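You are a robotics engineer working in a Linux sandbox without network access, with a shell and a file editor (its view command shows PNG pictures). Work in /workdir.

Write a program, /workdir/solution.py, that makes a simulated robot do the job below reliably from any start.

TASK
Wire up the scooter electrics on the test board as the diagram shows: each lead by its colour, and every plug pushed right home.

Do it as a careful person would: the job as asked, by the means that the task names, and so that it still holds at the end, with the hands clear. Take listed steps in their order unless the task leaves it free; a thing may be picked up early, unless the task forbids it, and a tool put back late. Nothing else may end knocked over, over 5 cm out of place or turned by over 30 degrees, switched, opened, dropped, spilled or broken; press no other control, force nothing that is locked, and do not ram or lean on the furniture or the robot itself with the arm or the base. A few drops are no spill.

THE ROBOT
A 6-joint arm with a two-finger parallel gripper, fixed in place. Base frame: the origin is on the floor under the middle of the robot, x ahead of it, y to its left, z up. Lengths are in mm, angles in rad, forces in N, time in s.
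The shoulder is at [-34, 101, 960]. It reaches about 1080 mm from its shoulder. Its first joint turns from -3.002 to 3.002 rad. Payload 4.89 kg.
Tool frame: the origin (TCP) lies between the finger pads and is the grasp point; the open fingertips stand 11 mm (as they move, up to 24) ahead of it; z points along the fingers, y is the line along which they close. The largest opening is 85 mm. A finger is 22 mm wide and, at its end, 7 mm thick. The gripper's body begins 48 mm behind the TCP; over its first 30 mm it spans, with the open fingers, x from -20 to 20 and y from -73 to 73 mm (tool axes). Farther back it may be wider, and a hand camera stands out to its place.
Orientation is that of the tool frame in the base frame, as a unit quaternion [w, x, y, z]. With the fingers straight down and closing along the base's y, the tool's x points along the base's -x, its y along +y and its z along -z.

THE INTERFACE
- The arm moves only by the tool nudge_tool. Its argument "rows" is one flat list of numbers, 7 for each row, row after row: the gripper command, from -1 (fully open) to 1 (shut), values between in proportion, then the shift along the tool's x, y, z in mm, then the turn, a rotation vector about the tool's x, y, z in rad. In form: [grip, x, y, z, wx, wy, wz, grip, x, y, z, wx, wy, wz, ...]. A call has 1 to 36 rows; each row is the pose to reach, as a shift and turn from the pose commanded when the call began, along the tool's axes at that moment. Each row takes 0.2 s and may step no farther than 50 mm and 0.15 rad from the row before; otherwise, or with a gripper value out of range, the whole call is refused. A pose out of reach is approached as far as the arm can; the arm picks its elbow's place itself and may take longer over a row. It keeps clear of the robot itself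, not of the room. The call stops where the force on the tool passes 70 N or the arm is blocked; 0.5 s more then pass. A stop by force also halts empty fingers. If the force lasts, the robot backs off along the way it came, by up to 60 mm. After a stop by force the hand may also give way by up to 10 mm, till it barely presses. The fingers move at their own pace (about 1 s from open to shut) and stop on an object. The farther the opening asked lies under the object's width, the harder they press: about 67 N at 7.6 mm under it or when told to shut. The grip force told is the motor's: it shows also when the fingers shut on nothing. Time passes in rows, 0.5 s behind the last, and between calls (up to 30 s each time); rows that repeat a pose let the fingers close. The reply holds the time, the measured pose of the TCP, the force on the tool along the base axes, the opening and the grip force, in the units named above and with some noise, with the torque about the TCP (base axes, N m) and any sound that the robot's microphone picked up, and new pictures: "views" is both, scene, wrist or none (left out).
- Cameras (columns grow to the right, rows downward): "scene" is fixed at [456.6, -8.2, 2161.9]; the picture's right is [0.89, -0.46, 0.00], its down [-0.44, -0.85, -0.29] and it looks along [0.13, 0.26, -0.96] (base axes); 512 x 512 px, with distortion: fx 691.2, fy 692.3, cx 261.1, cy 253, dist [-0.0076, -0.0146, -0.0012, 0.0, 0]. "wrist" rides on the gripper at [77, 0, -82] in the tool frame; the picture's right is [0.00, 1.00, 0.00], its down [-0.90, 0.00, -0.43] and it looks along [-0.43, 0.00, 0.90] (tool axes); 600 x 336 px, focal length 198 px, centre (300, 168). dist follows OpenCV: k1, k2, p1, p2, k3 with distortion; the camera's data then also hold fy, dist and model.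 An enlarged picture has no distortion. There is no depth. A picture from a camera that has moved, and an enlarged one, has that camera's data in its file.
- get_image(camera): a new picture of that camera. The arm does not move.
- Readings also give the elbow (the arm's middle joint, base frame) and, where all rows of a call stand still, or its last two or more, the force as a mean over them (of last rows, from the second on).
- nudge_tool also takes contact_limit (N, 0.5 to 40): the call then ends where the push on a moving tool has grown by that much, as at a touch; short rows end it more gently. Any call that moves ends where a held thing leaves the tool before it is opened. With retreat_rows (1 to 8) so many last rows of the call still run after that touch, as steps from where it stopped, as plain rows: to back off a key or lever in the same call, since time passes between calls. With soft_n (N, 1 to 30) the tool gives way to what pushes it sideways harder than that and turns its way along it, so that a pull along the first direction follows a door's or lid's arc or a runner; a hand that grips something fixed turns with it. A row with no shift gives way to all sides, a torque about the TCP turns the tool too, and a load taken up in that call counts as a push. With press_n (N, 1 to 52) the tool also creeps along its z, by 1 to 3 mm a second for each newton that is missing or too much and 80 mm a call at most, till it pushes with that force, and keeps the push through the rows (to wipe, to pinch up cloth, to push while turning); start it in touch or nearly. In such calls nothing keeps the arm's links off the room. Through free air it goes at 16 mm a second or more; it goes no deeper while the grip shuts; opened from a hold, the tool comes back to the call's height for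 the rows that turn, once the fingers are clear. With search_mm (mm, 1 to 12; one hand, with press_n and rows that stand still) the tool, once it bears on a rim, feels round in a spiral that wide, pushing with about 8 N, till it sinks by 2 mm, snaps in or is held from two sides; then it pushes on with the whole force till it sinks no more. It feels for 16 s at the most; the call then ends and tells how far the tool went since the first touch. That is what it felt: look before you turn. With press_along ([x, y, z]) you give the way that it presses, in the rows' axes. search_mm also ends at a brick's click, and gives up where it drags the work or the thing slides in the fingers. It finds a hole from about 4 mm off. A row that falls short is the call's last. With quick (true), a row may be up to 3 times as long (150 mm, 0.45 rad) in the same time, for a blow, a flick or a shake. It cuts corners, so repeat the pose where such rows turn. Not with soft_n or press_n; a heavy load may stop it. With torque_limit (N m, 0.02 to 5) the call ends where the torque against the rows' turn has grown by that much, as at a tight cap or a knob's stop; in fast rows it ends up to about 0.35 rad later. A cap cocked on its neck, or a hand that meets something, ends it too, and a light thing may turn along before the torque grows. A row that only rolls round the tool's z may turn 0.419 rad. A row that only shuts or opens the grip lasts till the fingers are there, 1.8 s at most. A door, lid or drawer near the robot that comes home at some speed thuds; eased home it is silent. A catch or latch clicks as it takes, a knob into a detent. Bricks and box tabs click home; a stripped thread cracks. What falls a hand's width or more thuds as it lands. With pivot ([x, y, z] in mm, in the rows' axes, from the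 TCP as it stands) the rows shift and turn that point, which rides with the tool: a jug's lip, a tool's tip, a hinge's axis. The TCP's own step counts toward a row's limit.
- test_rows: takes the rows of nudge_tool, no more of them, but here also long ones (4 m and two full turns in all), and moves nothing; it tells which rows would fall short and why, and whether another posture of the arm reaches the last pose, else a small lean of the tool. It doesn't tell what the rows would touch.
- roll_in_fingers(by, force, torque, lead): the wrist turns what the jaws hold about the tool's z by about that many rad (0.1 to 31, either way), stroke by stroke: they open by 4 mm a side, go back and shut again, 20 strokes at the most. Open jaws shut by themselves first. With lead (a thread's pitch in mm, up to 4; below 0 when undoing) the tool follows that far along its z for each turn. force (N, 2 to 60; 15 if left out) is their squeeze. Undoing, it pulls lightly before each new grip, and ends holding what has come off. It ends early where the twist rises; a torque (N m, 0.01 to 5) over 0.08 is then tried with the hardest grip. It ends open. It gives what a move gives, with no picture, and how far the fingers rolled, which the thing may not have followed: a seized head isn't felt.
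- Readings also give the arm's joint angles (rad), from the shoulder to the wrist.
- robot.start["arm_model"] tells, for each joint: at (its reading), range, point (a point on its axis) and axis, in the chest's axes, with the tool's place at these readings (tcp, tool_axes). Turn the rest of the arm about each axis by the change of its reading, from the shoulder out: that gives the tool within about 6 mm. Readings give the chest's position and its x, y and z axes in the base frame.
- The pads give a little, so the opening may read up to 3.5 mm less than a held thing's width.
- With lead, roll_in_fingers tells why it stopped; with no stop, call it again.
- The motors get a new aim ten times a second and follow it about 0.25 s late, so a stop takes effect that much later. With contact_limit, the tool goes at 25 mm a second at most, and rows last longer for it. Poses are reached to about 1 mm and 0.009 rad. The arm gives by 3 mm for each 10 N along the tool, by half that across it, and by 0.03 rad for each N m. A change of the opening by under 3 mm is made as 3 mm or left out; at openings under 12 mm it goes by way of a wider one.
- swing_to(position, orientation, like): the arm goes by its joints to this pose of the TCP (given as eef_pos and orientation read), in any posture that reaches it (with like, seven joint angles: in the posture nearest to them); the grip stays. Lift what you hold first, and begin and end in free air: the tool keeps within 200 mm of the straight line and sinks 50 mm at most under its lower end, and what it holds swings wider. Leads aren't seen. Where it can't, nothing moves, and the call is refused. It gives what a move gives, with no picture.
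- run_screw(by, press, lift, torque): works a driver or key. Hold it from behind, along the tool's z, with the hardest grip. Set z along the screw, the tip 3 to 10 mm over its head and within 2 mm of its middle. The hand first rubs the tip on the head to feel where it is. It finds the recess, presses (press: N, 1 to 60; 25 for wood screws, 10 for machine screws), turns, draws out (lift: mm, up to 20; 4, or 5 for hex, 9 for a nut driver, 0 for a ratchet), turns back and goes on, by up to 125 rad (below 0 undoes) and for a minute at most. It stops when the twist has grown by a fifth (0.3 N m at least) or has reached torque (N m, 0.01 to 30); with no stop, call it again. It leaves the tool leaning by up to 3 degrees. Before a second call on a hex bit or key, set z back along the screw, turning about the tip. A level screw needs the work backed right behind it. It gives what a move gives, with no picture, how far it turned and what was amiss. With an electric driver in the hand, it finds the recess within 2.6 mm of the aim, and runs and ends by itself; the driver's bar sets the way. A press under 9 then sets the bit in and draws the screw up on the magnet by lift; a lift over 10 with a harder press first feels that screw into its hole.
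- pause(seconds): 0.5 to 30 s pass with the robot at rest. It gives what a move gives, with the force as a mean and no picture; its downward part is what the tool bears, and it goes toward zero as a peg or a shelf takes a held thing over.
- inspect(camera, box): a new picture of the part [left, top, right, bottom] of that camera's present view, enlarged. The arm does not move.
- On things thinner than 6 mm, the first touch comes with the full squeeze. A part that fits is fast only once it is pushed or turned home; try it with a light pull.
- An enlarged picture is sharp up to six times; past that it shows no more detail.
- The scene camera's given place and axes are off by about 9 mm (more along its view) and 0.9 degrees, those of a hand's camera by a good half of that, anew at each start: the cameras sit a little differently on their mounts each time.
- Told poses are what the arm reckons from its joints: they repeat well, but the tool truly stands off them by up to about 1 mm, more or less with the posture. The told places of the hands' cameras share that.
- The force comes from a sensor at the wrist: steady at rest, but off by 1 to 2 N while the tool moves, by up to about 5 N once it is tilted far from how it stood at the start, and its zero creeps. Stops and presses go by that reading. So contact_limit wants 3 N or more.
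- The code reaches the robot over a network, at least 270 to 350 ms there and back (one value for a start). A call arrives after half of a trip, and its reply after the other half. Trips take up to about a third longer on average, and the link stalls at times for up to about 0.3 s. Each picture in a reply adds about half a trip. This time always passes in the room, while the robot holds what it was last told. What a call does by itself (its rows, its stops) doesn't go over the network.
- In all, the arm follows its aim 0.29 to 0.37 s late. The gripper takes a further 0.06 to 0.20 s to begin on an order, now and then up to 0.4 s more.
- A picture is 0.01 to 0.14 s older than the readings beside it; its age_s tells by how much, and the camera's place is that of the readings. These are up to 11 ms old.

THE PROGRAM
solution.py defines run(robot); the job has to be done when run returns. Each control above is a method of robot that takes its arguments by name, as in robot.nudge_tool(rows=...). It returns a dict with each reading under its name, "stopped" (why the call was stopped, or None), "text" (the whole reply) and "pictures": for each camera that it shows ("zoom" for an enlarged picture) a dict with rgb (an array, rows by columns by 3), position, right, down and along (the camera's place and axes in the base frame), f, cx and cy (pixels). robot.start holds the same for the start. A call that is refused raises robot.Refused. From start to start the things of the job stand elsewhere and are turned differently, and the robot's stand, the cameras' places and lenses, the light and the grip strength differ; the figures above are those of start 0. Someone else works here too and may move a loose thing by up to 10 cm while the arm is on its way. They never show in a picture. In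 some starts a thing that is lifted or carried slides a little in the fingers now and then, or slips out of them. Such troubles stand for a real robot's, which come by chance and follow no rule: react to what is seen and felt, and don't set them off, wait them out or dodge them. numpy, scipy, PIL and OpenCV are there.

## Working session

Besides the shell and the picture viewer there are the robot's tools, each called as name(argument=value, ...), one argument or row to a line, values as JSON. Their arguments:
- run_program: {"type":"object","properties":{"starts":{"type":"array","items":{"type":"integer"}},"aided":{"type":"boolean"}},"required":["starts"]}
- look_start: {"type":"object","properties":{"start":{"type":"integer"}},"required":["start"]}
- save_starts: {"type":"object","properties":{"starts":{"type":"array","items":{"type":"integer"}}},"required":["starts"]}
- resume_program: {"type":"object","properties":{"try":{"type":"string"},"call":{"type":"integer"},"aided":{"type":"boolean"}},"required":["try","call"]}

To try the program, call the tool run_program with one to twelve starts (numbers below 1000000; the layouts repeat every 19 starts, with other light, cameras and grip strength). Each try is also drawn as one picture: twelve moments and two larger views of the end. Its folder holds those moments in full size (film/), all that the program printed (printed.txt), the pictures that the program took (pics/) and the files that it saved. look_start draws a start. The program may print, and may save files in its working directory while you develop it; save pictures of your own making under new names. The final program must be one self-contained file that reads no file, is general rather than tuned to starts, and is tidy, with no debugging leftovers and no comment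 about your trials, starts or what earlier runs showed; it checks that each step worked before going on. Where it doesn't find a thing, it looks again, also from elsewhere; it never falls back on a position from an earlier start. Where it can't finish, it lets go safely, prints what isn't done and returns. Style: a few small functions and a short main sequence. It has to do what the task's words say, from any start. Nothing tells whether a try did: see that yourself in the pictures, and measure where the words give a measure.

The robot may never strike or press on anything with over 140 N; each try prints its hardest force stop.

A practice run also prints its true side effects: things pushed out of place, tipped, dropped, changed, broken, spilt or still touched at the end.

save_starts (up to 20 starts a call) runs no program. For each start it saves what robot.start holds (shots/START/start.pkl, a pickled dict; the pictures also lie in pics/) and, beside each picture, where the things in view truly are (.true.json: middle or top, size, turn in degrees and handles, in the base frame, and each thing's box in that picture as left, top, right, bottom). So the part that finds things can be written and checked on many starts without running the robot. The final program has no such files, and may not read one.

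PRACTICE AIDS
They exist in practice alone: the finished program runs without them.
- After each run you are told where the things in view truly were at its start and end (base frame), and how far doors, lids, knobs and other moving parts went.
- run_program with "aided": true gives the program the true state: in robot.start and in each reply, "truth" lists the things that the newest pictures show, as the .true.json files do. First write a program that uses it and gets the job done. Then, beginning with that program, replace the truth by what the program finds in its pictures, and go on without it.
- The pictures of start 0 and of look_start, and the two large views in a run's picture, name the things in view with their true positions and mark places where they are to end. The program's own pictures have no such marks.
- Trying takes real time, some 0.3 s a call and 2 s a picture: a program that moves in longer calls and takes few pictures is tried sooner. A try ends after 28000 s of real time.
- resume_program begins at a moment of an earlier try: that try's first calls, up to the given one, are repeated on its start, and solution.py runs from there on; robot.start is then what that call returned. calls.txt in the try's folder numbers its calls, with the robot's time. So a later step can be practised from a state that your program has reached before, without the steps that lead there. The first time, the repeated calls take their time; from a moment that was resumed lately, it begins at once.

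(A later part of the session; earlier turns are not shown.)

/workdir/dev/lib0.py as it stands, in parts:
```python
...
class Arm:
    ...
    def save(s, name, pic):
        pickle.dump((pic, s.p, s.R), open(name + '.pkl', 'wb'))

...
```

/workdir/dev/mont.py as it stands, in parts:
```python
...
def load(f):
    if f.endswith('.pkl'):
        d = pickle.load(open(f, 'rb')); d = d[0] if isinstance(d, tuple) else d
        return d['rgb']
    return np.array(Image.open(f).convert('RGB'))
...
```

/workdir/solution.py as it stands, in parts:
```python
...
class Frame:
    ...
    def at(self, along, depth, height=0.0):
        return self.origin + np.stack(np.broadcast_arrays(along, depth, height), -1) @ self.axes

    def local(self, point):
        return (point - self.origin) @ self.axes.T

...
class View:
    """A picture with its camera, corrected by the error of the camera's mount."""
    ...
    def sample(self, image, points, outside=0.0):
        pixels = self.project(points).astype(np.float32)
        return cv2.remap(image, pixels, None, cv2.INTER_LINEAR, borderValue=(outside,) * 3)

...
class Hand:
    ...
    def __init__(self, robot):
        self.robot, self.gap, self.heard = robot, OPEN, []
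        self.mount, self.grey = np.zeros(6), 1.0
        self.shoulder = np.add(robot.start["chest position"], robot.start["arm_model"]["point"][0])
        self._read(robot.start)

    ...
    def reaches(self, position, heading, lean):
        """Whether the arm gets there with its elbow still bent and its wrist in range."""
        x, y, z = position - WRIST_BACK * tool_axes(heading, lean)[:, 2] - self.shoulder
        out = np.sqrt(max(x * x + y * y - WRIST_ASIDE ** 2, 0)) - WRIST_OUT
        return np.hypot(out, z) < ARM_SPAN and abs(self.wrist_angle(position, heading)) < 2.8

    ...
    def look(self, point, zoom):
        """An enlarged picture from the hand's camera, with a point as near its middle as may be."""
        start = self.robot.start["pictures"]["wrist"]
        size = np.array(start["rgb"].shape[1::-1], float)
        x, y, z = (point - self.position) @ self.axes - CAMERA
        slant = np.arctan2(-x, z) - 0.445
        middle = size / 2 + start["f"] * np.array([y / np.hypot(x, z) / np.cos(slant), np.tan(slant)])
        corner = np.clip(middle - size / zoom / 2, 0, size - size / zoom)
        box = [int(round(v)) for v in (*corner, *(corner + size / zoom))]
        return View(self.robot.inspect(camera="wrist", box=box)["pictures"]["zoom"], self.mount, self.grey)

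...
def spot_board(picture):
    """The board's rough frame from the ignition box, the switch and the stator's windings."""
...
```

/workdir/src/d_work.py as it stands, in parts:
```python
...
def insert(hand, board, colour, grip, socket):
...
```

View /workdir/runs/010_start1/film.png

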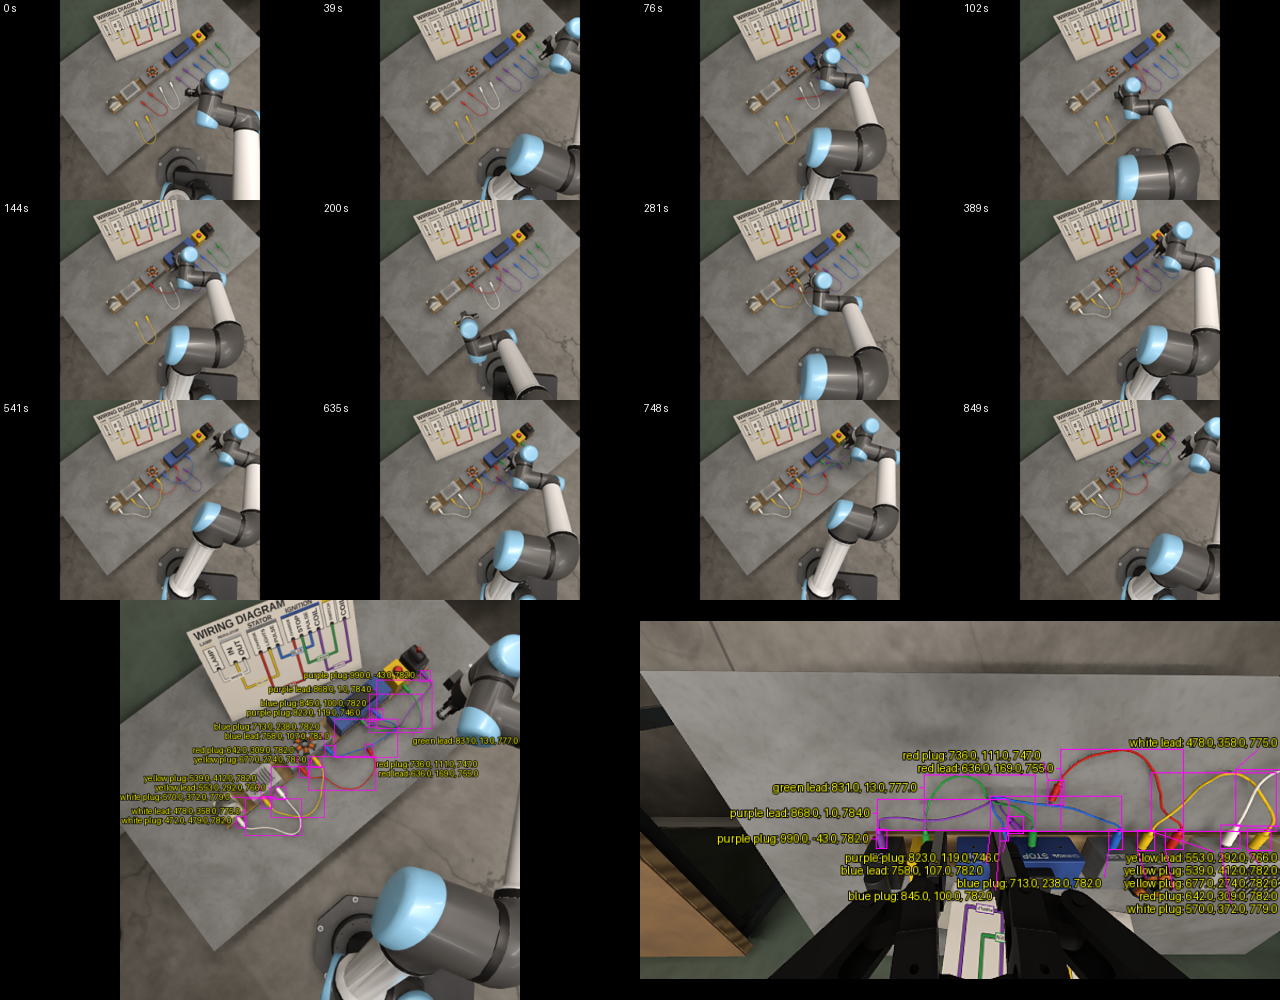

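```bash
cd /workdir && grep -v crowd runs/010_start1/printed.txt | cut -c1-170 | sed -n 1,260p
```

```text
survey 15 11 [480.7 492.9 741.9] 0.785 [-0.048 -0.04  -0.032 -0.     0.001  0.001] [0.3 0.2 0.2 0.4 0.3 0.2 0.2 0.1 0.1 0.2 0.2]
survey 13 13 [480.7 492.7 742. ] 0.7852 [-0.038 -0.084  0.006 -0.001  0.     0.001] [0.3 0.3 0.2 0.1 0.3 0.2 0.3 0.2 0.2 0.2 0.2 0.2 0.2]
survey 34 34 [482.8 487.8 740.1] 0.785 [-5.063e+00 -2.674e+00 -6.200e-01 -1.000e-03  0.000e+00  1.000e-03] [0.3 0.3 0.2 0.2 0.3 0.3 0.3 0.2 0.2 0.2 0.3 0.3 0.2 0.3 0.3 0.
 0.  0.1 0.4 0.1 0.2 0.1 0.2 0.3 0.3 0.2 0.3 0.4 0.4 0.2 0.3 0.1]
survey 34 34 [482.8 487.8 740.1] 0.785 [-5.068e+00 -2.668e+00 -6.230e-01 -1.000e-03  0.000e+00  1.000e-03] [0.3 0.3 0.2 0.2 0.3 0.3 0.3 0.2 0.2 0.2 0.3 0.3 0.2 0.3 0.2 0.
 0.1 0.1 0.4 0.1 0.1 0.2 0.2 0.3 0.2 0.2 0.3 0.4 0.4 0.2 0.3 0.1]
red [204. -44.   6.] 10.0
red [134. -59.   6.] 10.0
yellow [  23. -130.    6.] -10.0
yellow [  93. -145.    6.] -10.0
purple [402. -82.   6.] 10.0
white [274. -57.   6.] -10.0
white [345. -74.   6.] -10.0
green [675. -70.   6.] 0.0
green [747. -72.   6.] 0.0
blue [544. -82.   6.] 10.0
blue [616. -72.   6.] 10.0
purple [402. -79.   6.] 10.0
purple [472. -66.   6.] 10.0
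white [340. -76.   6.] -10.0
white [270. -55.   6.] 0.0
red [3, 6] [array([133., -59.,   6.]), array([204., -44.,   6.])] t 44.9
  plug [203.1 -45.1   5.6] [12.  -1.2] 1.0 lean 0.2
  landed False 0.0 [0.6 0.3 0.4]
  gap 12.9
  carried True None
  in hand [1.5 0.  0.2] tip [ 1.4 24.   0.5] [0.3 0.7] 1.0
  socket []
  before [  0.3 -13.6   0.1] [-0.3 -0.1 -0.2] [] 12.9
  entered [-0.3 -7.5 -0.5] [ 0.1 -7.2 -0.9] [] 12.9
  pushed [-0.  -3.4 -0.6] [ 0.9 -1.3 -0.4] [] 12.9
  FAILED the plug did not go home
red [3, 6] [array([226., -99.,   6.]), array([453.,  -1.,   6.])] t 89.1
  plug [ 228.3 -101.     6.4] [61.  -2.5] 1.0 lean 0.2
  landed True 0.0 [-0.3  0.6  0.5]
  gap 12.9
  carried True None
  in hand [ 0.8  1.6 -0.1] tip [ 0.8 25.6  0.3] [0.1 1.1] 0.96
  socket []
  before [ -0.1 -14.5  -0.4] [-0.7 -0.1  0.2] [] 12.9
  entered [ 0.  -5.2 -0.6] [-1.4 -4.2 -0.6] [] 12.9
  pushed [-0.5  1.2 -0.5] [-1.1 -1.6 -1.1] ['heard: snap'] 12.9
red [6] [array([442.,  -1.,   6.])] t 126.4
  plug [429.7 -16.4  36.9] [-0.5  2.7] 0.69 lean 0.2
  landed True -8.0 [ 1.  -0.3  0.1]
  slid True [-0.3  0.5  0.3]
  gap 12.9
  carried False stopped in row 1: the force on the tool changed by as much as was asked; the commanded pose now lies on the row's line, as far along as the tool got
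  in hand [ 0.4 -0.2  4. ] tip [ 0.2 23.8  4.2] [ 0.4 -2.4] 1.0
  socket []
  before [  0.5 -14.   -0.2] [-0.9  0.6  0.5] [] 12.9
  entered [ 0.1 -6.9 -0.8] [-1.1 -5.8  0.5] [] 12.9
  pushed [ 0.2 -3.2 -0.5] [-0.6 -0.6 -0.3] [] 12.9
  FAILED the plug did not go home
red [6] [array([432.,  -1.,   6.])] t 160.0
  plug [430.5 -13.6  16.4] [1.5 4.5] 0.43 lean 0.2
  FAILED the plug has moved
red [6] [array([431.,  -1.,   6.])] t 171.9
  plug [430.5 -13.8  14. ] [ 1.9 15.6] 0.49 lean 0.2
  FAILED the plug has moved
yellow [1, 4] [array([  22., -130.,    6.]), array([  93., -145.,    6.])] t 185.3
  plug [  93.5 -146.6    6.1] [-12.9  -2.4] 1.0 lean 0.2
  landed True 0.0 [-0.2 -0.6 -0.1]
  gap 12.9
  carried True None
  in hand [ 1.7  0.8 -1. ] tip [ 1.8 24.8 -0.1] [-0.3  2.4] 1.0
  socket []
  before [  0.4 -14.4   0.2] [-0.4  0.1 -0.2] [] 12.9
  entered [-0.1 -6.  -1.1] [-0.7 -4.7 -1.5] [] 12.9
  pushed [ 0.   1.5 -0.9] [-0.9 -1.5 -1.3] ['heard: snap'] 12.9
yellow [1] [array([  89., -136.,    6.])] t 227.6
  plug [  89.  -135.2    6.3] [77.7 -2. ] 1.0 lean 0.2
  landed True 0.0 [-0.   0.2  0.6]
  gap 12.9
  carried True None
  in hand [ 1.1  1.5 -0.8] tip [ 1.  25.5 -0.2] [0.3 2. ] 1.0
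  socket []
  before [ -0.1 -14.2  -0.5] [-0.3 -0.  -0.1] [] 12.9
  entered [-0.5 -6.1 -0.6] [ 0.6 -5.7 -1.2] [] 12.9
  pushed [-0.3  1.1 -0.6] [-0.1 -1.5 -0.3] ['heard: snap'] 12.9
white [0, 2] [array([343., -75.,   6.])] t 266.0
  plug [342.3 -78.6   6.6] [-13.6  -3.3] 0.99 lean 0.2
  landed True 0.0 [-0.3  0.6 -0.4]
  gap 12.9
  carried False None
  in hand [ 1.  -0.1  0.1] tip [ 1.  23.9  0.7] [-0.1  1.6] 0.83
  socket [array([ 0.3,  0. , -0. ])]
  before [  0.3 -13.9   0.2] [-0.4 -0.   0. ] [] 12.9
  entered [ 0.1 -6.7 -0.2] [ 0.5 -6.   1.2] [] 12.9
  pushed [ 0.2  0.5 -0. ] [ 1.6 -2.8  0.5] ['heard: snap'] 12.9
  eased [ 0.1  0.4 -0.2] [-0.1 -0.8 -0.4] ['heard: snap'] 12.9
white [2] [array([280., -74.,   6.])] t 314.2
  plug [277.9 -76.9   8.7] [-54.1 -13.2] 0.94 lean 0.2
  landed True -48.0 [0.2 0.1 0.1]
  slid True [-0.9 -0.4 -0. ]
  gap 2.3
  FAILED the fingers did not shut on the plug alone
white [2] [array([289., -79.,   6.])] t 340.9
  plug [285.9 -81.2   8.2] [-66.7  -8.5] 0.9 lean 0.2
  landed True 32.0 [-0.2  0.6  0.6]
  slid True [ 0.2 -0.2 -0.4]
  gap 12.9
  carried True None
  in hand [ 1.6 -2.5 -0.1] tip [ 2.4 19.1 10.2] [-2.  25.6] 0.42
  socket [array([-0.1, -0. ,  0.2])]
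  before [ -0.4 -13.7  -0.2] [-0.7 -0.1  0. ] [] 12.9
  entered [-0.  -4.6 -0.4] [-0.8 -0.2  0. ] [] 12.9
  pushed [-1.3  2.6 -0.1] [-2.4 -2.5  0.5] [] 12.9
  eased [-1.3  2.6 -0.2] [-4.2 -0.6  0. ] [] 12.9
blue [5, 8] [array([544., -82.,   6.]), array([616., -73.,   6.])] t 386.6
  plug [545.6 -83.8   6.4] [ 8.6 -2.7] 1.0 lean 0.2
  landed True 0.0 [-0.6  0.4 -0.4]
  gap 12.9
  carried True None
  in hand [ 0.6  1.5 -0.7] tip [ 0.6 25.4  0.4] [0.  2.7] 0.96
  socket []
  before [  0.3 -14.2  -0.7] [-0.5 -0.4  0. ] [] 12.9
  entered [-0.  -5.9 -0.8] [ 0.1 -5.2 -1.9] [] 12.9
  pushed [-0.2  1.5 -0.5] [-1.  -1.6 -1.2] ['heard: snap'] 12.9
blue [8] [array([545., -95.,   6.])] t 429.6
  plug [543.5 -98.1   6. ] [-61.8  -3.6] 1.0 lean 0.2
  landed True 0.0 [ 0.1  0.6 -0.1]
  gap 12.9
  carried True None
  in hand [ 0.6 -0.2 -0.5] tip [ 0.7 23.8  0.5] [-0.4  2.5] 1.0
  socket []
  before [  0.  -14.1   0.1] [-0.5 -0.4 -0.1] [] 12.9
  entered [-0.2 -6.2 -1.1] [-0.6 -5.4 -2.5] [] 12.9
  pushed [-0.2 -1.8 -0.6] [ 0.4 -0.8 -1.4] [] 12.9
  FAILED the plug did not go home
blue [8] [array([530.,  -1.,   6.])] t 465.9
  plug [531.  -11.3  10.3] [ 2.1 14.5] 0.43 lean 0.2
  FAILED the plug has moved
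blue [8] [array([313.,  -4.,   6.])] t 477.7
  plug [343.6 -43.6   5.1] [4.1 8.8] 0.32 lean 0.2
  FAILED the plug has moved
blue [8] [array([546.,  -2.,   6.])] t 500.4
  plug [584.  -19.4   9.4] [84.2 -4.1] 0.19 lean 0.2
  FAILED the plug has moved
green [7, 10] [array([674., -70.,   6.]), array([748., -71.,   6.])] t 526.1
  plug [674.9 -72.2   5.7] [-0.8 -2.6] 0.97 lean 0.2
  landed True 0.0 [0.8 0.  0.1]
  gap 12.9
  carried True None
  in hand [ 2.2  1.2 -0.1] tip [ 2.1 25.2  0.8] [0.1 2.5] 1.0
  socket []
  before [ -0.1 -13.9  -0.2] [-0.1 -0.2 -0.3] [] 12.9
  entered [-0.1 -7.2 -0.4] [-0.1 -6.4 -1.2] [] 12.9
  pushed [-0.2 -3.4 -0.4] [-1.6 -1.6 -1.2] [] 12.9
  FAILED the plug did not go home
green [7, 10] [array([457.,  -2.,   6.]), array([682., -97.,   6.])] t 569.0
  plug [681.6 -98.2   5.8] [-62.1  -3.2] 0.93 lean 0.2
  landed True 0.0 [0.7 0.4 0.2]
  gap 12.9
  carried True None
  in hand [ 0.7  0.3 -0.9] tip [ 0.6 24.2  0.5] [0.1 3.2] 1.0
  socket []
  before [  0.2 -14.2   0.2] [-0.5 -0.1 -0.4] [] 12.9
  entered [-0.  -5.4 -1. ] [-0.6 -1.7 -2.2] [] 12.9
  pushed [-0.1  2.1 -0.8] [-0.5 -3.2 -2. ] ['heard: snap'] 12.9
  eased [-0.2  2.1 -1.1] [-0.2 -1.1 -3.1] ['heard: snap'] 12.9
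green [7] [array([468.,  -1.,   6.])] t 607.4
  plug [480.8 -14.2  18.9] [0.9 2.2] 0.49 lean 0.2
  FAILED the plug has moved
green [7] [array([480.,  -4.,   6.])] t 619.2
  plug [480.5 -44.9   2.5] [ 1.9 10.5] 0.43 lean 0.2
  FAILED the plug has moved
green [7] [array([480.,  -1.,   6.])] t 641.2
  plug [479.8 -15.6  26.1] [ 0.6 -0.6] 0.47 lean 0.2
  FAILED the plug has moved
purple [9, 11] [array([402., -79.,   6.]), array([474., -69.,   6.])] t 652.6
  plug [473.3 -69.2   6.4] [10.1 -2.8] 1.0 lean 0.2
  landed True -48.0 [ 0.4 -0.3  0.4]
  slid True [-0.7 -0.2  0.1]
  gap 3.6
  FAILED the fingers did not shut on the plug alone
purple [9, 11] [array([401., -77.,   6.]), array([473., -46.,   6.])] t 680.1
  plug [471.5 -30.1   2. ] [  7.8 -12.9] 0.76 lean 0.2
  landed False -32.0 [-0.1  0.6  8.1]
  slid False [-12.3 -15.6   6.8]
  gap 2.3
  FAILED the fingers did not shut on the plug alone
purple [9, 11] [array([399., -75.,   6.])] t 712.1
  plug [399.8 -78.7   5.6] [14.2 -1.4] 0.82 lean 0.2
  landed True 40.0 [ 0.1 -1.1  1.1]
  slid False [ 5.6 10.6  0.4]
  gap 12.9
  carried False stopped in row 5: the force on the tool changed by as much as was asked; the commanded pose now lies on the row's line, as far along as the tool got
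  in hand [0.4 0.9 0.3] tip [ 0.5 24.9  0. ] [-0.3 -0.9] 0.62
  socket []
  before [  0.1 -12.5  -0.6] [-0.8 -0.1  0.1] [] 12.9
  entered [-0.3 -6.7 -1.5] [-1.6 -5.9 -1.3] [] 12.9
  pushed [-0.4 -6.1 -1.2] [-1.6 -1.4 -0.6] [] 12.9
  FAILED the plug did not go home
purple [9, 11] [array([522.,  -6.,   6.]), array([755.,  -1.,   6.])] t 765.6
  plug [728.8 -11.8   9. ] [-12.4  12.5] 0.51 lean 0.27
  landed False 0.0 [ 0.4 -0.5  4.5]
  gap 12.9
  carried False None
  in hand [ 0. -0. -0.] tip [ 0.  24.   0.1] [-0. -0.] 0.04
  socket []
  before [ -0.6 -14.4  -0.3] [-0.4 -0.3  0.1] [] 12.9
  entered [ 1.4 -7.6 -0.4] [ -3.1 -10.7   0.3] [] 12.9
  pushed [ 2.  -7.5 -0.7] [ -6.9 -27.    2.1] [] 12.9
  eased [-1.1 -8.  -0.9] [-0.6 -0.4 -0.3] [] 12.9
  FAILED the plug did not go home
purple [9, 11] [array([505.,  -5.,   6.]), array([ 706., -145.,    6.])] t 804.0
  plug [ 704.7 -144.7    5.9] [-86.3  -2.3] 1.0 lean 0.2
  landed True 0.0 [ 0.2 -0.1  0.4]
  gap 12.9
  carried True None
  in hand [ 0.9 -0.6 -0. ] tip [ 0.7 23.4  1.2] [0.6 2.7] 1.0
  socket []
  before [ -0.2 -13.9   0. ] [ 0.1 -0.3 -0.4] [] 12.9
  entered [-0.4 -6.7 -0.5] [-3.2 -5.4 -1. ] [] 12.9
  pushed [-0.1 -1.4 -0.4] [-1.1  0.6 -0.7] [] 12.9
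wired [0, 1, 2, 3, 4, 5, 10, 11]
```

```bash
cd /workdir && ls runs/010_start1 runs/010_start1/pics | head -30; cat dev/mont.py; cat dev/lib0.py; head -c 1500 runs/010_start1/calls.txt
```

```text
runs/010_start1:
calls.txt
film
film.png
pics
printed.txt
solution.py

runs/010_start1/pics:
000_scene.json
000_scene.png
000_wrist.json
000_wrist.png
002_zoom.json
002_zoom.png
005_zoom.json
005_zoom.png
007_zoom.json
007_zoom.png
010_zoom.json
010_zoom.png
012_zoom.json
012_zoom.png
015_zoom.json
015_zoom.png
017_zoom.json
017_zoom.png
020_zoom.json
020_zoom.png
022_zoom.json
import sys, pickle, numpy as np
from PIL import Image
def load(f):
    if f.endswith('.pkl'):
        d = pickle.load(open(f, 'rb')); d = d[0] if isinstance(d, tuple) else d
        return d['rgb']
    return np.array(Image.open(f).convert('RGB'))
def mont(ims, cols, out, flip=True):
    ims = [im[::-1, ::-1] if flip and im.shape[0] == 336 else im for im in ims]
    H = max(i.shape[0] for i in ims); W = max(i.shape[1] for i in ims)
    rows = (len(ims) + cols - 1) // cols
    M = np.zeros((rows * H, cols * W, 3), np.uint8)
    for k, im in enumerate(ims):
        M[k // cols * H:k // cols * H + im.shape[0], k % cols * W:k % cols * W + im.shape[1]] = im
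    Image.fromarray(M).save(out)
if __name__ == '__main__':
    mont([load(f) for f in sys.argv[3:]], int(sys.argv[1]), sys.argv[2])
import numpy as np, cv2, pickle
from scipy.spatial.transform import Rotation as Rot

def qmat(q):
    return Rot.from_quat([q[1], q[2], q[3], q[0]]).as_matrix()

def ray(pic, uv):
    uv = np.asarray(uv, float).reshape(-1, 2)
    K = np.array([[pic['f'], 0, pic['cx']], [0, pic.get('fy', pic['f']), pic['cy']], [0, 0, 1]])
    n = cv2.undistortPoints(uv.reshape(-1, 1, 2), K, np.array(pic.get('dist', np.zeros(5)), float)).reshape(-1, 2)
    return n[:, :1] * pic['right'] + n[:, 1:] * pic['down'] + pic['along']

def on_z(pic, uv, z):
    d = ray(pic, uv)
    return pic['position'] + d * ((z - pic['position'][2]) / d[:, 2:])

def tool_R(heading, pitch=0.0):
    """fingers down; the tool's -x along heading; pitch>0 leans the fingers forward"""
    f = np.array([np.cos(heading), np.sin(heading), 0]); up = np.array([0, 0, 1.])
    z = -up * np.cos(pitch) + f * np.sin(pitch)
    x = -f * np.cos(pitch) - up * np.sin(pitch)
    return np.column_stack([x, np.cross(z, x), z])

class Arm:
    def __init__(s, robot):
        s.robot = robot; s.grip = -1; s.take(robot.start); s.n = 0
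    def take(s, r):
        s.r = r; s.p = np.array(r['eef_pos'], float); s.R = qmat(r['orientation']); return r
    def go(s, p, R=None, step=40, grip=None, hold=0, **kw):
        R = s.R if R is None else R
        if grip is not None: s.grip = grip
        d = s.R.T @ (np.asarray(p) - s.p); w = Rot.from_matrix(s.R.T @ R).as_rotvec()
        n = int(max(1, np.ceil(np.linalg.norm(d) / step), np.ceil(np.linalg.norm(w) / 0.12)))
        rows = []
        for k in list(range(1, n + 1)) + [n] * hold:
            rows += [s.grip, *(d * k / n), *(w * k / n)]
        return s.take(s.robot.nudge_tool(rows=[float(v) for v in rows], **kw))
    def save(s, name, pic):
        pickle.dump((pic, s.p, s.R), open(name + '.pkl', 'wb'))

def project(pic, X):
    q = (np.asarray(X, float) - pic['position']) @ np.column_stack([pic['right'], pic['down'], pic['along']])
    z = np.where(q[..., 2] > 1, q[..., 2], np.nan)
    x, y = q[..., 0] / z, q[..., 1] / z
    if 'dist' in pic:
        k1, k2, p1, p2, k3 = pic['dist']; r2 = x * x + y * y
        g = 1 + r2 * (k1 + r2 * (k2 + r2 * k3))
        x, y = x * g + 2 * p1 * x * y + p2 * (r2 + 2 * x * x), y * g + p1 * (r2 + 2 * y * y) + 2 * p2 * x * y
    return np.nan_to_num(np.stack([pic['cx'] + pic['f'] * x, pic['cy'] + pic.get('fy', pic['f']) * y], -1), nan=-1e4)

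def sample(pic, X):
    uv = project(pic, X).astype(np.float32)
    return cv2.remap(pic['rgb'], uv[..., 0], uv[..., 1], cv2.INTER_LINEAR)

def fix(pic, cal):
    C = np.column_stack([pic['right'], pic['down'], pic['along']]); D = C @ Rot.from_rotvec(cal[3:6]).as_matrix(); k = pic['f'] / 198.3
    return dict(pic, position=pic['position'] + C @ cal[:3], right=D[:, 0], down=D[:, 1], along=D[:, 2], f=pic['f'] * (1 + cal[6]), cx=pic['cx'] + cal[7] * k, cy=pic['cy'] + cal[8] * k)
CAL0 = np.array([1.766, 2.879, -11.263, 0.004, -0.002, -0.001, 0.004, -1.265, -1.355])
1 3.0 s nudge_tool
2 3.4 s inspect
3 5.9 s nudge_tool
4 6.2 s inspect
5 8.6 s nudge_tool
6 8.9 s inspect
7 11.3 s nudge_tool
8 11.6 s inspect
9 14.4 s nudge_tool
10 14.7 s inspect
11 17.8 s nudge_tool
12 18.1 s inspect
13 21.2 s nudge_tool
14 21.6 s inspect
15 24.7 s nudge_tool
16 25.1 s inspect
17 27.4 s nudge_tool
18 27.7 s inspect
19 29.7 s nudge_tool
20 32.0 s nudge_tool
21 33.9 s nudge_tool
22 34.2 s inspect
23 39.3 s nudge_tool
24 39.7 s inspect
25 44.9 s nudge_tool
26 45.3 s inspect
27 47.5 s nudge_tool
28 47.8 s inspect
29 49.8 s nudge_tool
30 50.1 s inspect
31 51.7 s nudge_tool
32 55.2 s nudge_tool
33 57.2 s nudge_tool
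34 60.3 s nudge_tool
35 70.5 s nudge_tool
36 73.6 s nudge_tool
37 73.9 s inspect
38 75.7 s nudge_tool
39 78.1 s nudge_tool
40 80.7 s nudge_tool
41 82.5 s nudge_tool
42 84.2 s nudge_tool
43 85.6 s nudge_tool
44 86.8 s nudge_tool
45 89.1 s nudge_tool
46 89.5 s inspect
47 92.7 s nudge_tool
48 93.1 s inspect
49 94.9 s nudge_tool
50 95.3 s inspect
51 96.8 s nudge_tool
52 99.8 s nudge_tool
53 101.8 s nudge_tool
54 104.8 s nudge_tool
55 107.6 s nudge_tool
56 110.7 s nudge_tool
57 111.2 s inspect
58 112.8 s nudge_tool
59 115.2 s nudge_tool
60 118.3 s nudge_tool
61 120.1 s nudge_tool
62 121.7 s nudge_tool
63 123.1 s nudge_tool
64 124.3 s nudge_tool
65 126.4 s nudge_tool
66 126.7 s inspect
67 129.3 s nudge_tool
68 129.7 s inspect
69 131.6 s nudge_tool
70 131.9 s inspect
71 133.4 s nudge_tool
72 136.4 s nudge_tool
73 137.8 s nudge_tool
74 139.8 s nudge_tool
75 14
```

```bash
cd /workdir && grep inspect runs/010_start1/calls.txt | awk '$2>300 && $2<385 || $2>645' | tr '\n' ';'
```

```text
167 314.6 s inspect;169 318.1 s inspect;171 320.5 s inspect;181 341.3 s inspect;183 345.2 s inspect;185 347.4 s inspect;193 369.5 s inspect;339 646.4 s inspect;344 652.9 s inspect;346 655.5 s inspect;348 657.7 s inspect;358 680.4 s inspect;361 687.5 s inspect;364 694.7 s inspect;374 712.5 s inspect;376 715.2 s inspect;378 717.4 s inspect;386 739.8 s inspect;396 765.9 s inspect;398 769.4 s inspect;400 771.7 s inspect;407 787.6 s inspect;417 804.3 s inspect;419 808.7 s inspect;421 810.8 s inspect;428 827.6 s inspect;437 844.8 s inspect;439 848.4 s inspect;
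```

```bash
cd /workdir && P=runs/010_start1/pics; python3 dev/mont.py 3 tmp/m.png $P/167_zoom.png $P/169_zoom.png $P/171_zoom.png $P/183_zoom.png $P/185_zoom.png $P/193_zoom.png $P/344_zoom.png $P/346_zoom.png $P/348_zoom.png $P/376_zoom.png $P/378_zoom.png $P/386_zoom.png
```

```text
Traceback (most recent call last):
  File "/workdir/dev/mont.py", line 17, in <module>
    mont([load(f) for f in sys.argv[3:]], int(sys.argv[1]), sys.argv[2])
          ~~~~^^^
  File "/workdir/dev/mont.py", line 7, in load
    return np.array(Image.open(f).convert('RGB'))
                    ~~~~~~~~~~^^^
FileNotFoundError: [Errno 2] No such file or directory: 'runs/010_start1/pics/167_zoom.png'
```

View /workdir/tmp/m.png

```text
The path /workdir/tmp/m.png does not exist. Please provide a valid path.
```

```bash
cd /workdir && ls runs/010_start1/pics | grep png | tr '\n' ' '; du -sh runs/010_start1
```

```text
000_scene.png 000_wrist.png 002_zoom.png 005_zoom.png 007_zoom.png 010_zoom.png 012_zoom.png 015_zoom.png 017_zoom.png 020_zoom.png 022_zoom.png 027_zoom.png 030_zoom.png 033_zoom.png 035_zoom.png 037_zoom.png 048_zoom.png 060_zoom.png 062_zoom.png 065_zoom.png 074_zoom.png 085_zoom.png 088_zoom.png 090_zoom.png 101_zoom.png 111_zoom.png 114_zoom.png 116_zoom.png 122_zoom.png 124_zoom.png 126_zoom.png 132_zoom.png 134_zoom.png 137_zoom.png 146_zoom.png 156_zoom.png 158_zoom.png 160_zoom.png 168_zoom.png 179_zoom.png 181_zoom.png 183_zoom.png 192_zoom.png 203_zoom.png 205_zoom.png 207_zoom.png 218_zoom.png 220_zoom.png 222_zoom.png 232_zoom.png 242_zoom.png 245_zoom.png 247_zoom.png 255_zoom.png 264_zoom.png 267_zoom.png 269_zoom.png 276_zoom.png 286_zoom.png 288_zoom.png 290_zoom.png 295_zoom.png 299_zoom.png 302_zoom.png 307_zoom.png 310_zoom.png 314_zoom.png 319_zoom.png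 321_zoom.png 323_zoom.png 331_zoom.png 340_zoom.png 343_zoom.png 345_zoom.png 352_zoom.png 363_zoom.png 365_zoom.png 367_zoom.png 372_zoom.png 375_zoom.png 379_zoom.png 384_zoom.png 386_zoom.png 388_zoom.png 393_zoom.png 395_zoom.png 397_zoom.png 408_zoom.png 411_zoom.png 414_zoom.png 425_zoom.png 427_zoom.png 429_zoom.png 437_zoom.png 448_zoom.png 450_zoom.png 452_zoom.png 459_zoom.png 470_zoom.png 472_zoom.png 474_zoom.png 481_zoom.png 491_zoom.png 493_zoom.png 31M	runs/010_start1
```

```bash
cd /workdir && cat > dev/pics.py <<'E'
"""python3 dev/pics.py RUN COLS out.png call call ...   (call numbers of inspect calls; a-b for a time range with t prefix)"""
import sys, glob, os, cv2, numpy as np, json
sys.path.insert(0, 'dev')
from mont import load
from PIL import Image
def table(run):
    calls = [l.split() for l in open(run + '/calls.txt')]
    ins = [(int(c[0]), float(c[1])) for c in calls if c[3] in ('inspect',)]
    zs = sorted(glob.glob(run + '/pics/*_zoom.png'), key=lambda f: int(os.path.basename(f).split('_')[0]))
    ins = ins[len(ins) - len(zs):]
    return [(n, t, f) for (n, t), f in zip(ins, zs)]
def picture(f):
    d = json.load(open(f[:-4] + '.json')); d = {k: (np.array(v) if isinstance(v, list) else v) for k, v in d.items()}
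    d['rgb'] = load(f); return d
if __name__ == '__main__':
    run, cols, out = sys.argv[1], int(sys.argv[2]), sys.argv[3]
    T = table(run); sel = []
    for a in sys.argv[4:]:
        if a[0] == 't':
            lo, hi = map(float, a[1:].split('-')); sel += [r for r in T if lo <= r[1] <= hi]
        else: sel += [r for r in T if r[0] == int(a)]
    ims = []
    for n, t, f in sel:
        im = load(f); im = np.ascontiguousarray(im[::-1, ::-1]) if im.shape[0] == 336 else im
        im = cv2.resize(im, (600, 336)) if im.shape[0] != 336 else im
        cv2.putText(im, f'{n} {t:.0f}s', (4, 16), 0, 0.55, (0, 255, 255), 2); ims.append(im)
    rows = (len(ims) + cols - 1) // cols
    M = np.zeros((rows * 336, cols * 600, 3), np.uint8)
    for k, im in enumerate(ims): M[k // cols * 336:k // cols * 336 + 336, k % cols * 600:k % cols * 600 + 600] = im
    s = float(os.environ.get('S', 1))
    if s != 1: M = cv2.resize(M, None, fx=s, fy=s, interpolation=cv2.INTER_AREA)
    Image.fromarray(M).save(out); print(len(ims))
E
python3 dev/pics.py runs/010_start1 3 tmp/m.png 167 169 171 183 185 193 344 346 348 376 378 386; cat runs/010_start1/pics/002_zoom.json
```

```text
12
{"position": [426.7, 274.5, 888.3], "right": [-0.6956, 0.7185, 0.0009], "down": [0.3925, 0.3789, 0.8382], "along": [0.6019, 0.5833, -0.5455], "f": 435.5, "cx": 300.0, "cy": 120.8, "age_s": 0.016}
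```

View /workdir/tmp/m.png

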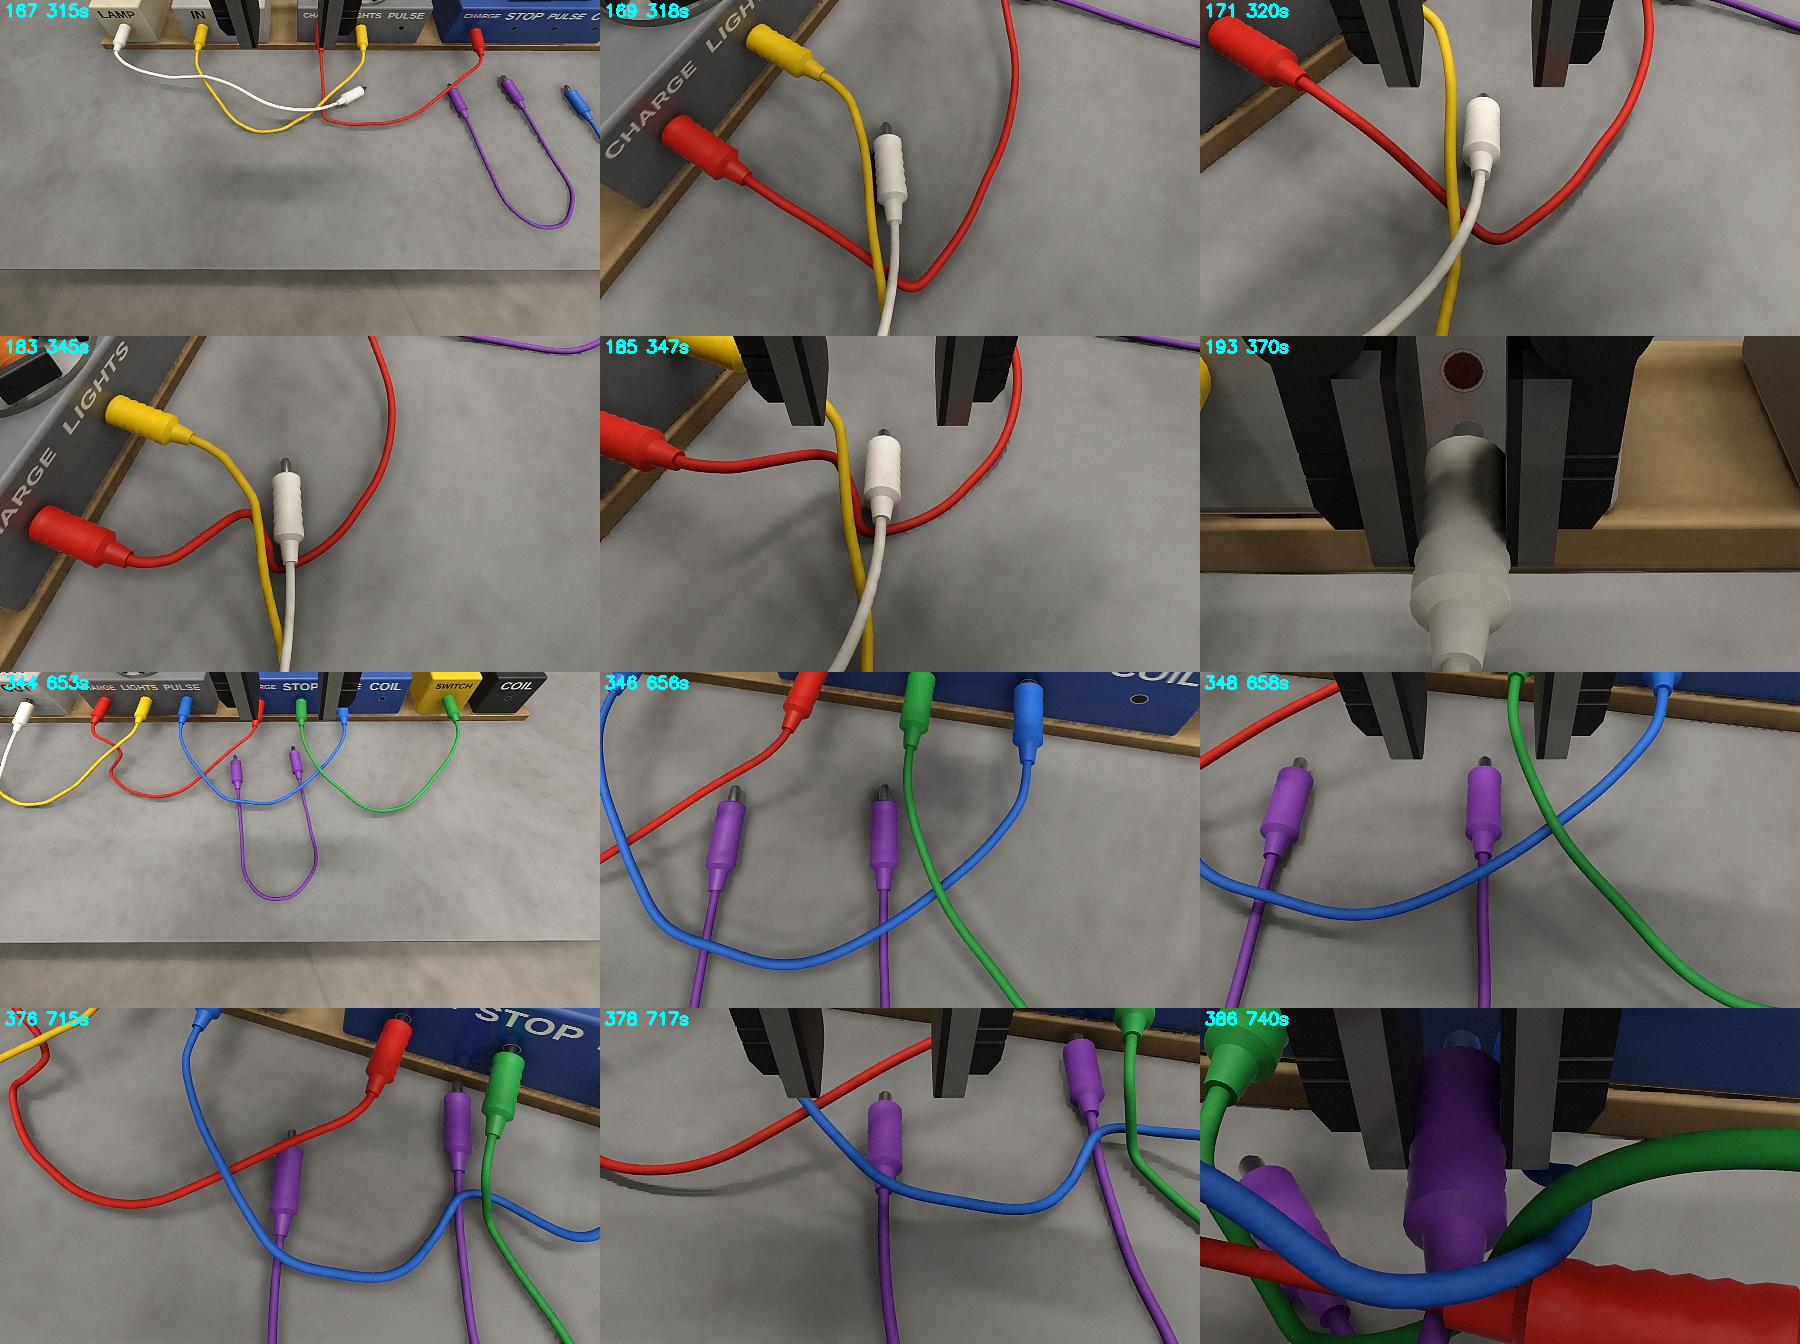

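```bash
cd /workdir && cat > dev/t5.py <<'E'
import sys, pickle, numpy as np, cv2, json, glob
sys.path.insert(0,'.')
from solution import *
from PIL import Image
ims=[]
for s in range(19):
    st=pickle.load(open(f'shots/{s}/start.pkl','rb')); pic=st['pictures']['scene']
    b=spot_board(pic)
    g=b.at(*np.meshgrid(np.arange(-400,1100,2.5),np.arange(200,-520,-2.5)))
    v=View(pic); im=v.sample(pic['rgb'],g).copy()
    class H(Hand):
        def __init__(s,st): s.shoulder=np.add(st["chest position"], st["arm_model"]["point"][0])
    h=H(st)
    for al in range(-380,1100,20):
        for d in range(-500,0,20):
            p=b.at(al,d,25.)
            if not h.reaches(p,b.heading,0.2): cv2.circle(im,(int((al+400)/2.5),int((200-d)/2.5)),1,(255,0,0),-1)
    sh=b.local(h.shoulder); 
    for d in (0,-150,-300): cv2.line(im,(0,int((200-d)/2.5)),(10,int((200-d)/2.5)),(0,255,255),1); cv2.line(im,(590,int((200-d)/2.5)),(600,int((200-d)/2.5)),(0,255,255),1)
    cv2.putText(im,f'{s} sh {sh[0]:.0f},{sh[1]:.0f}',(4,16),0,0.55,(0,255,255),2)
    ims.append(im)
ims.append(ims[0]*0); ims.append(ims[0]*0)
Image.fromarray(np.vstack([np.hstack(ims[k:k+3]) for k in range(0,21,3)])).save('tmp/m.png')
E
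python3 dev/t5.py
```

```text
(no output)
```

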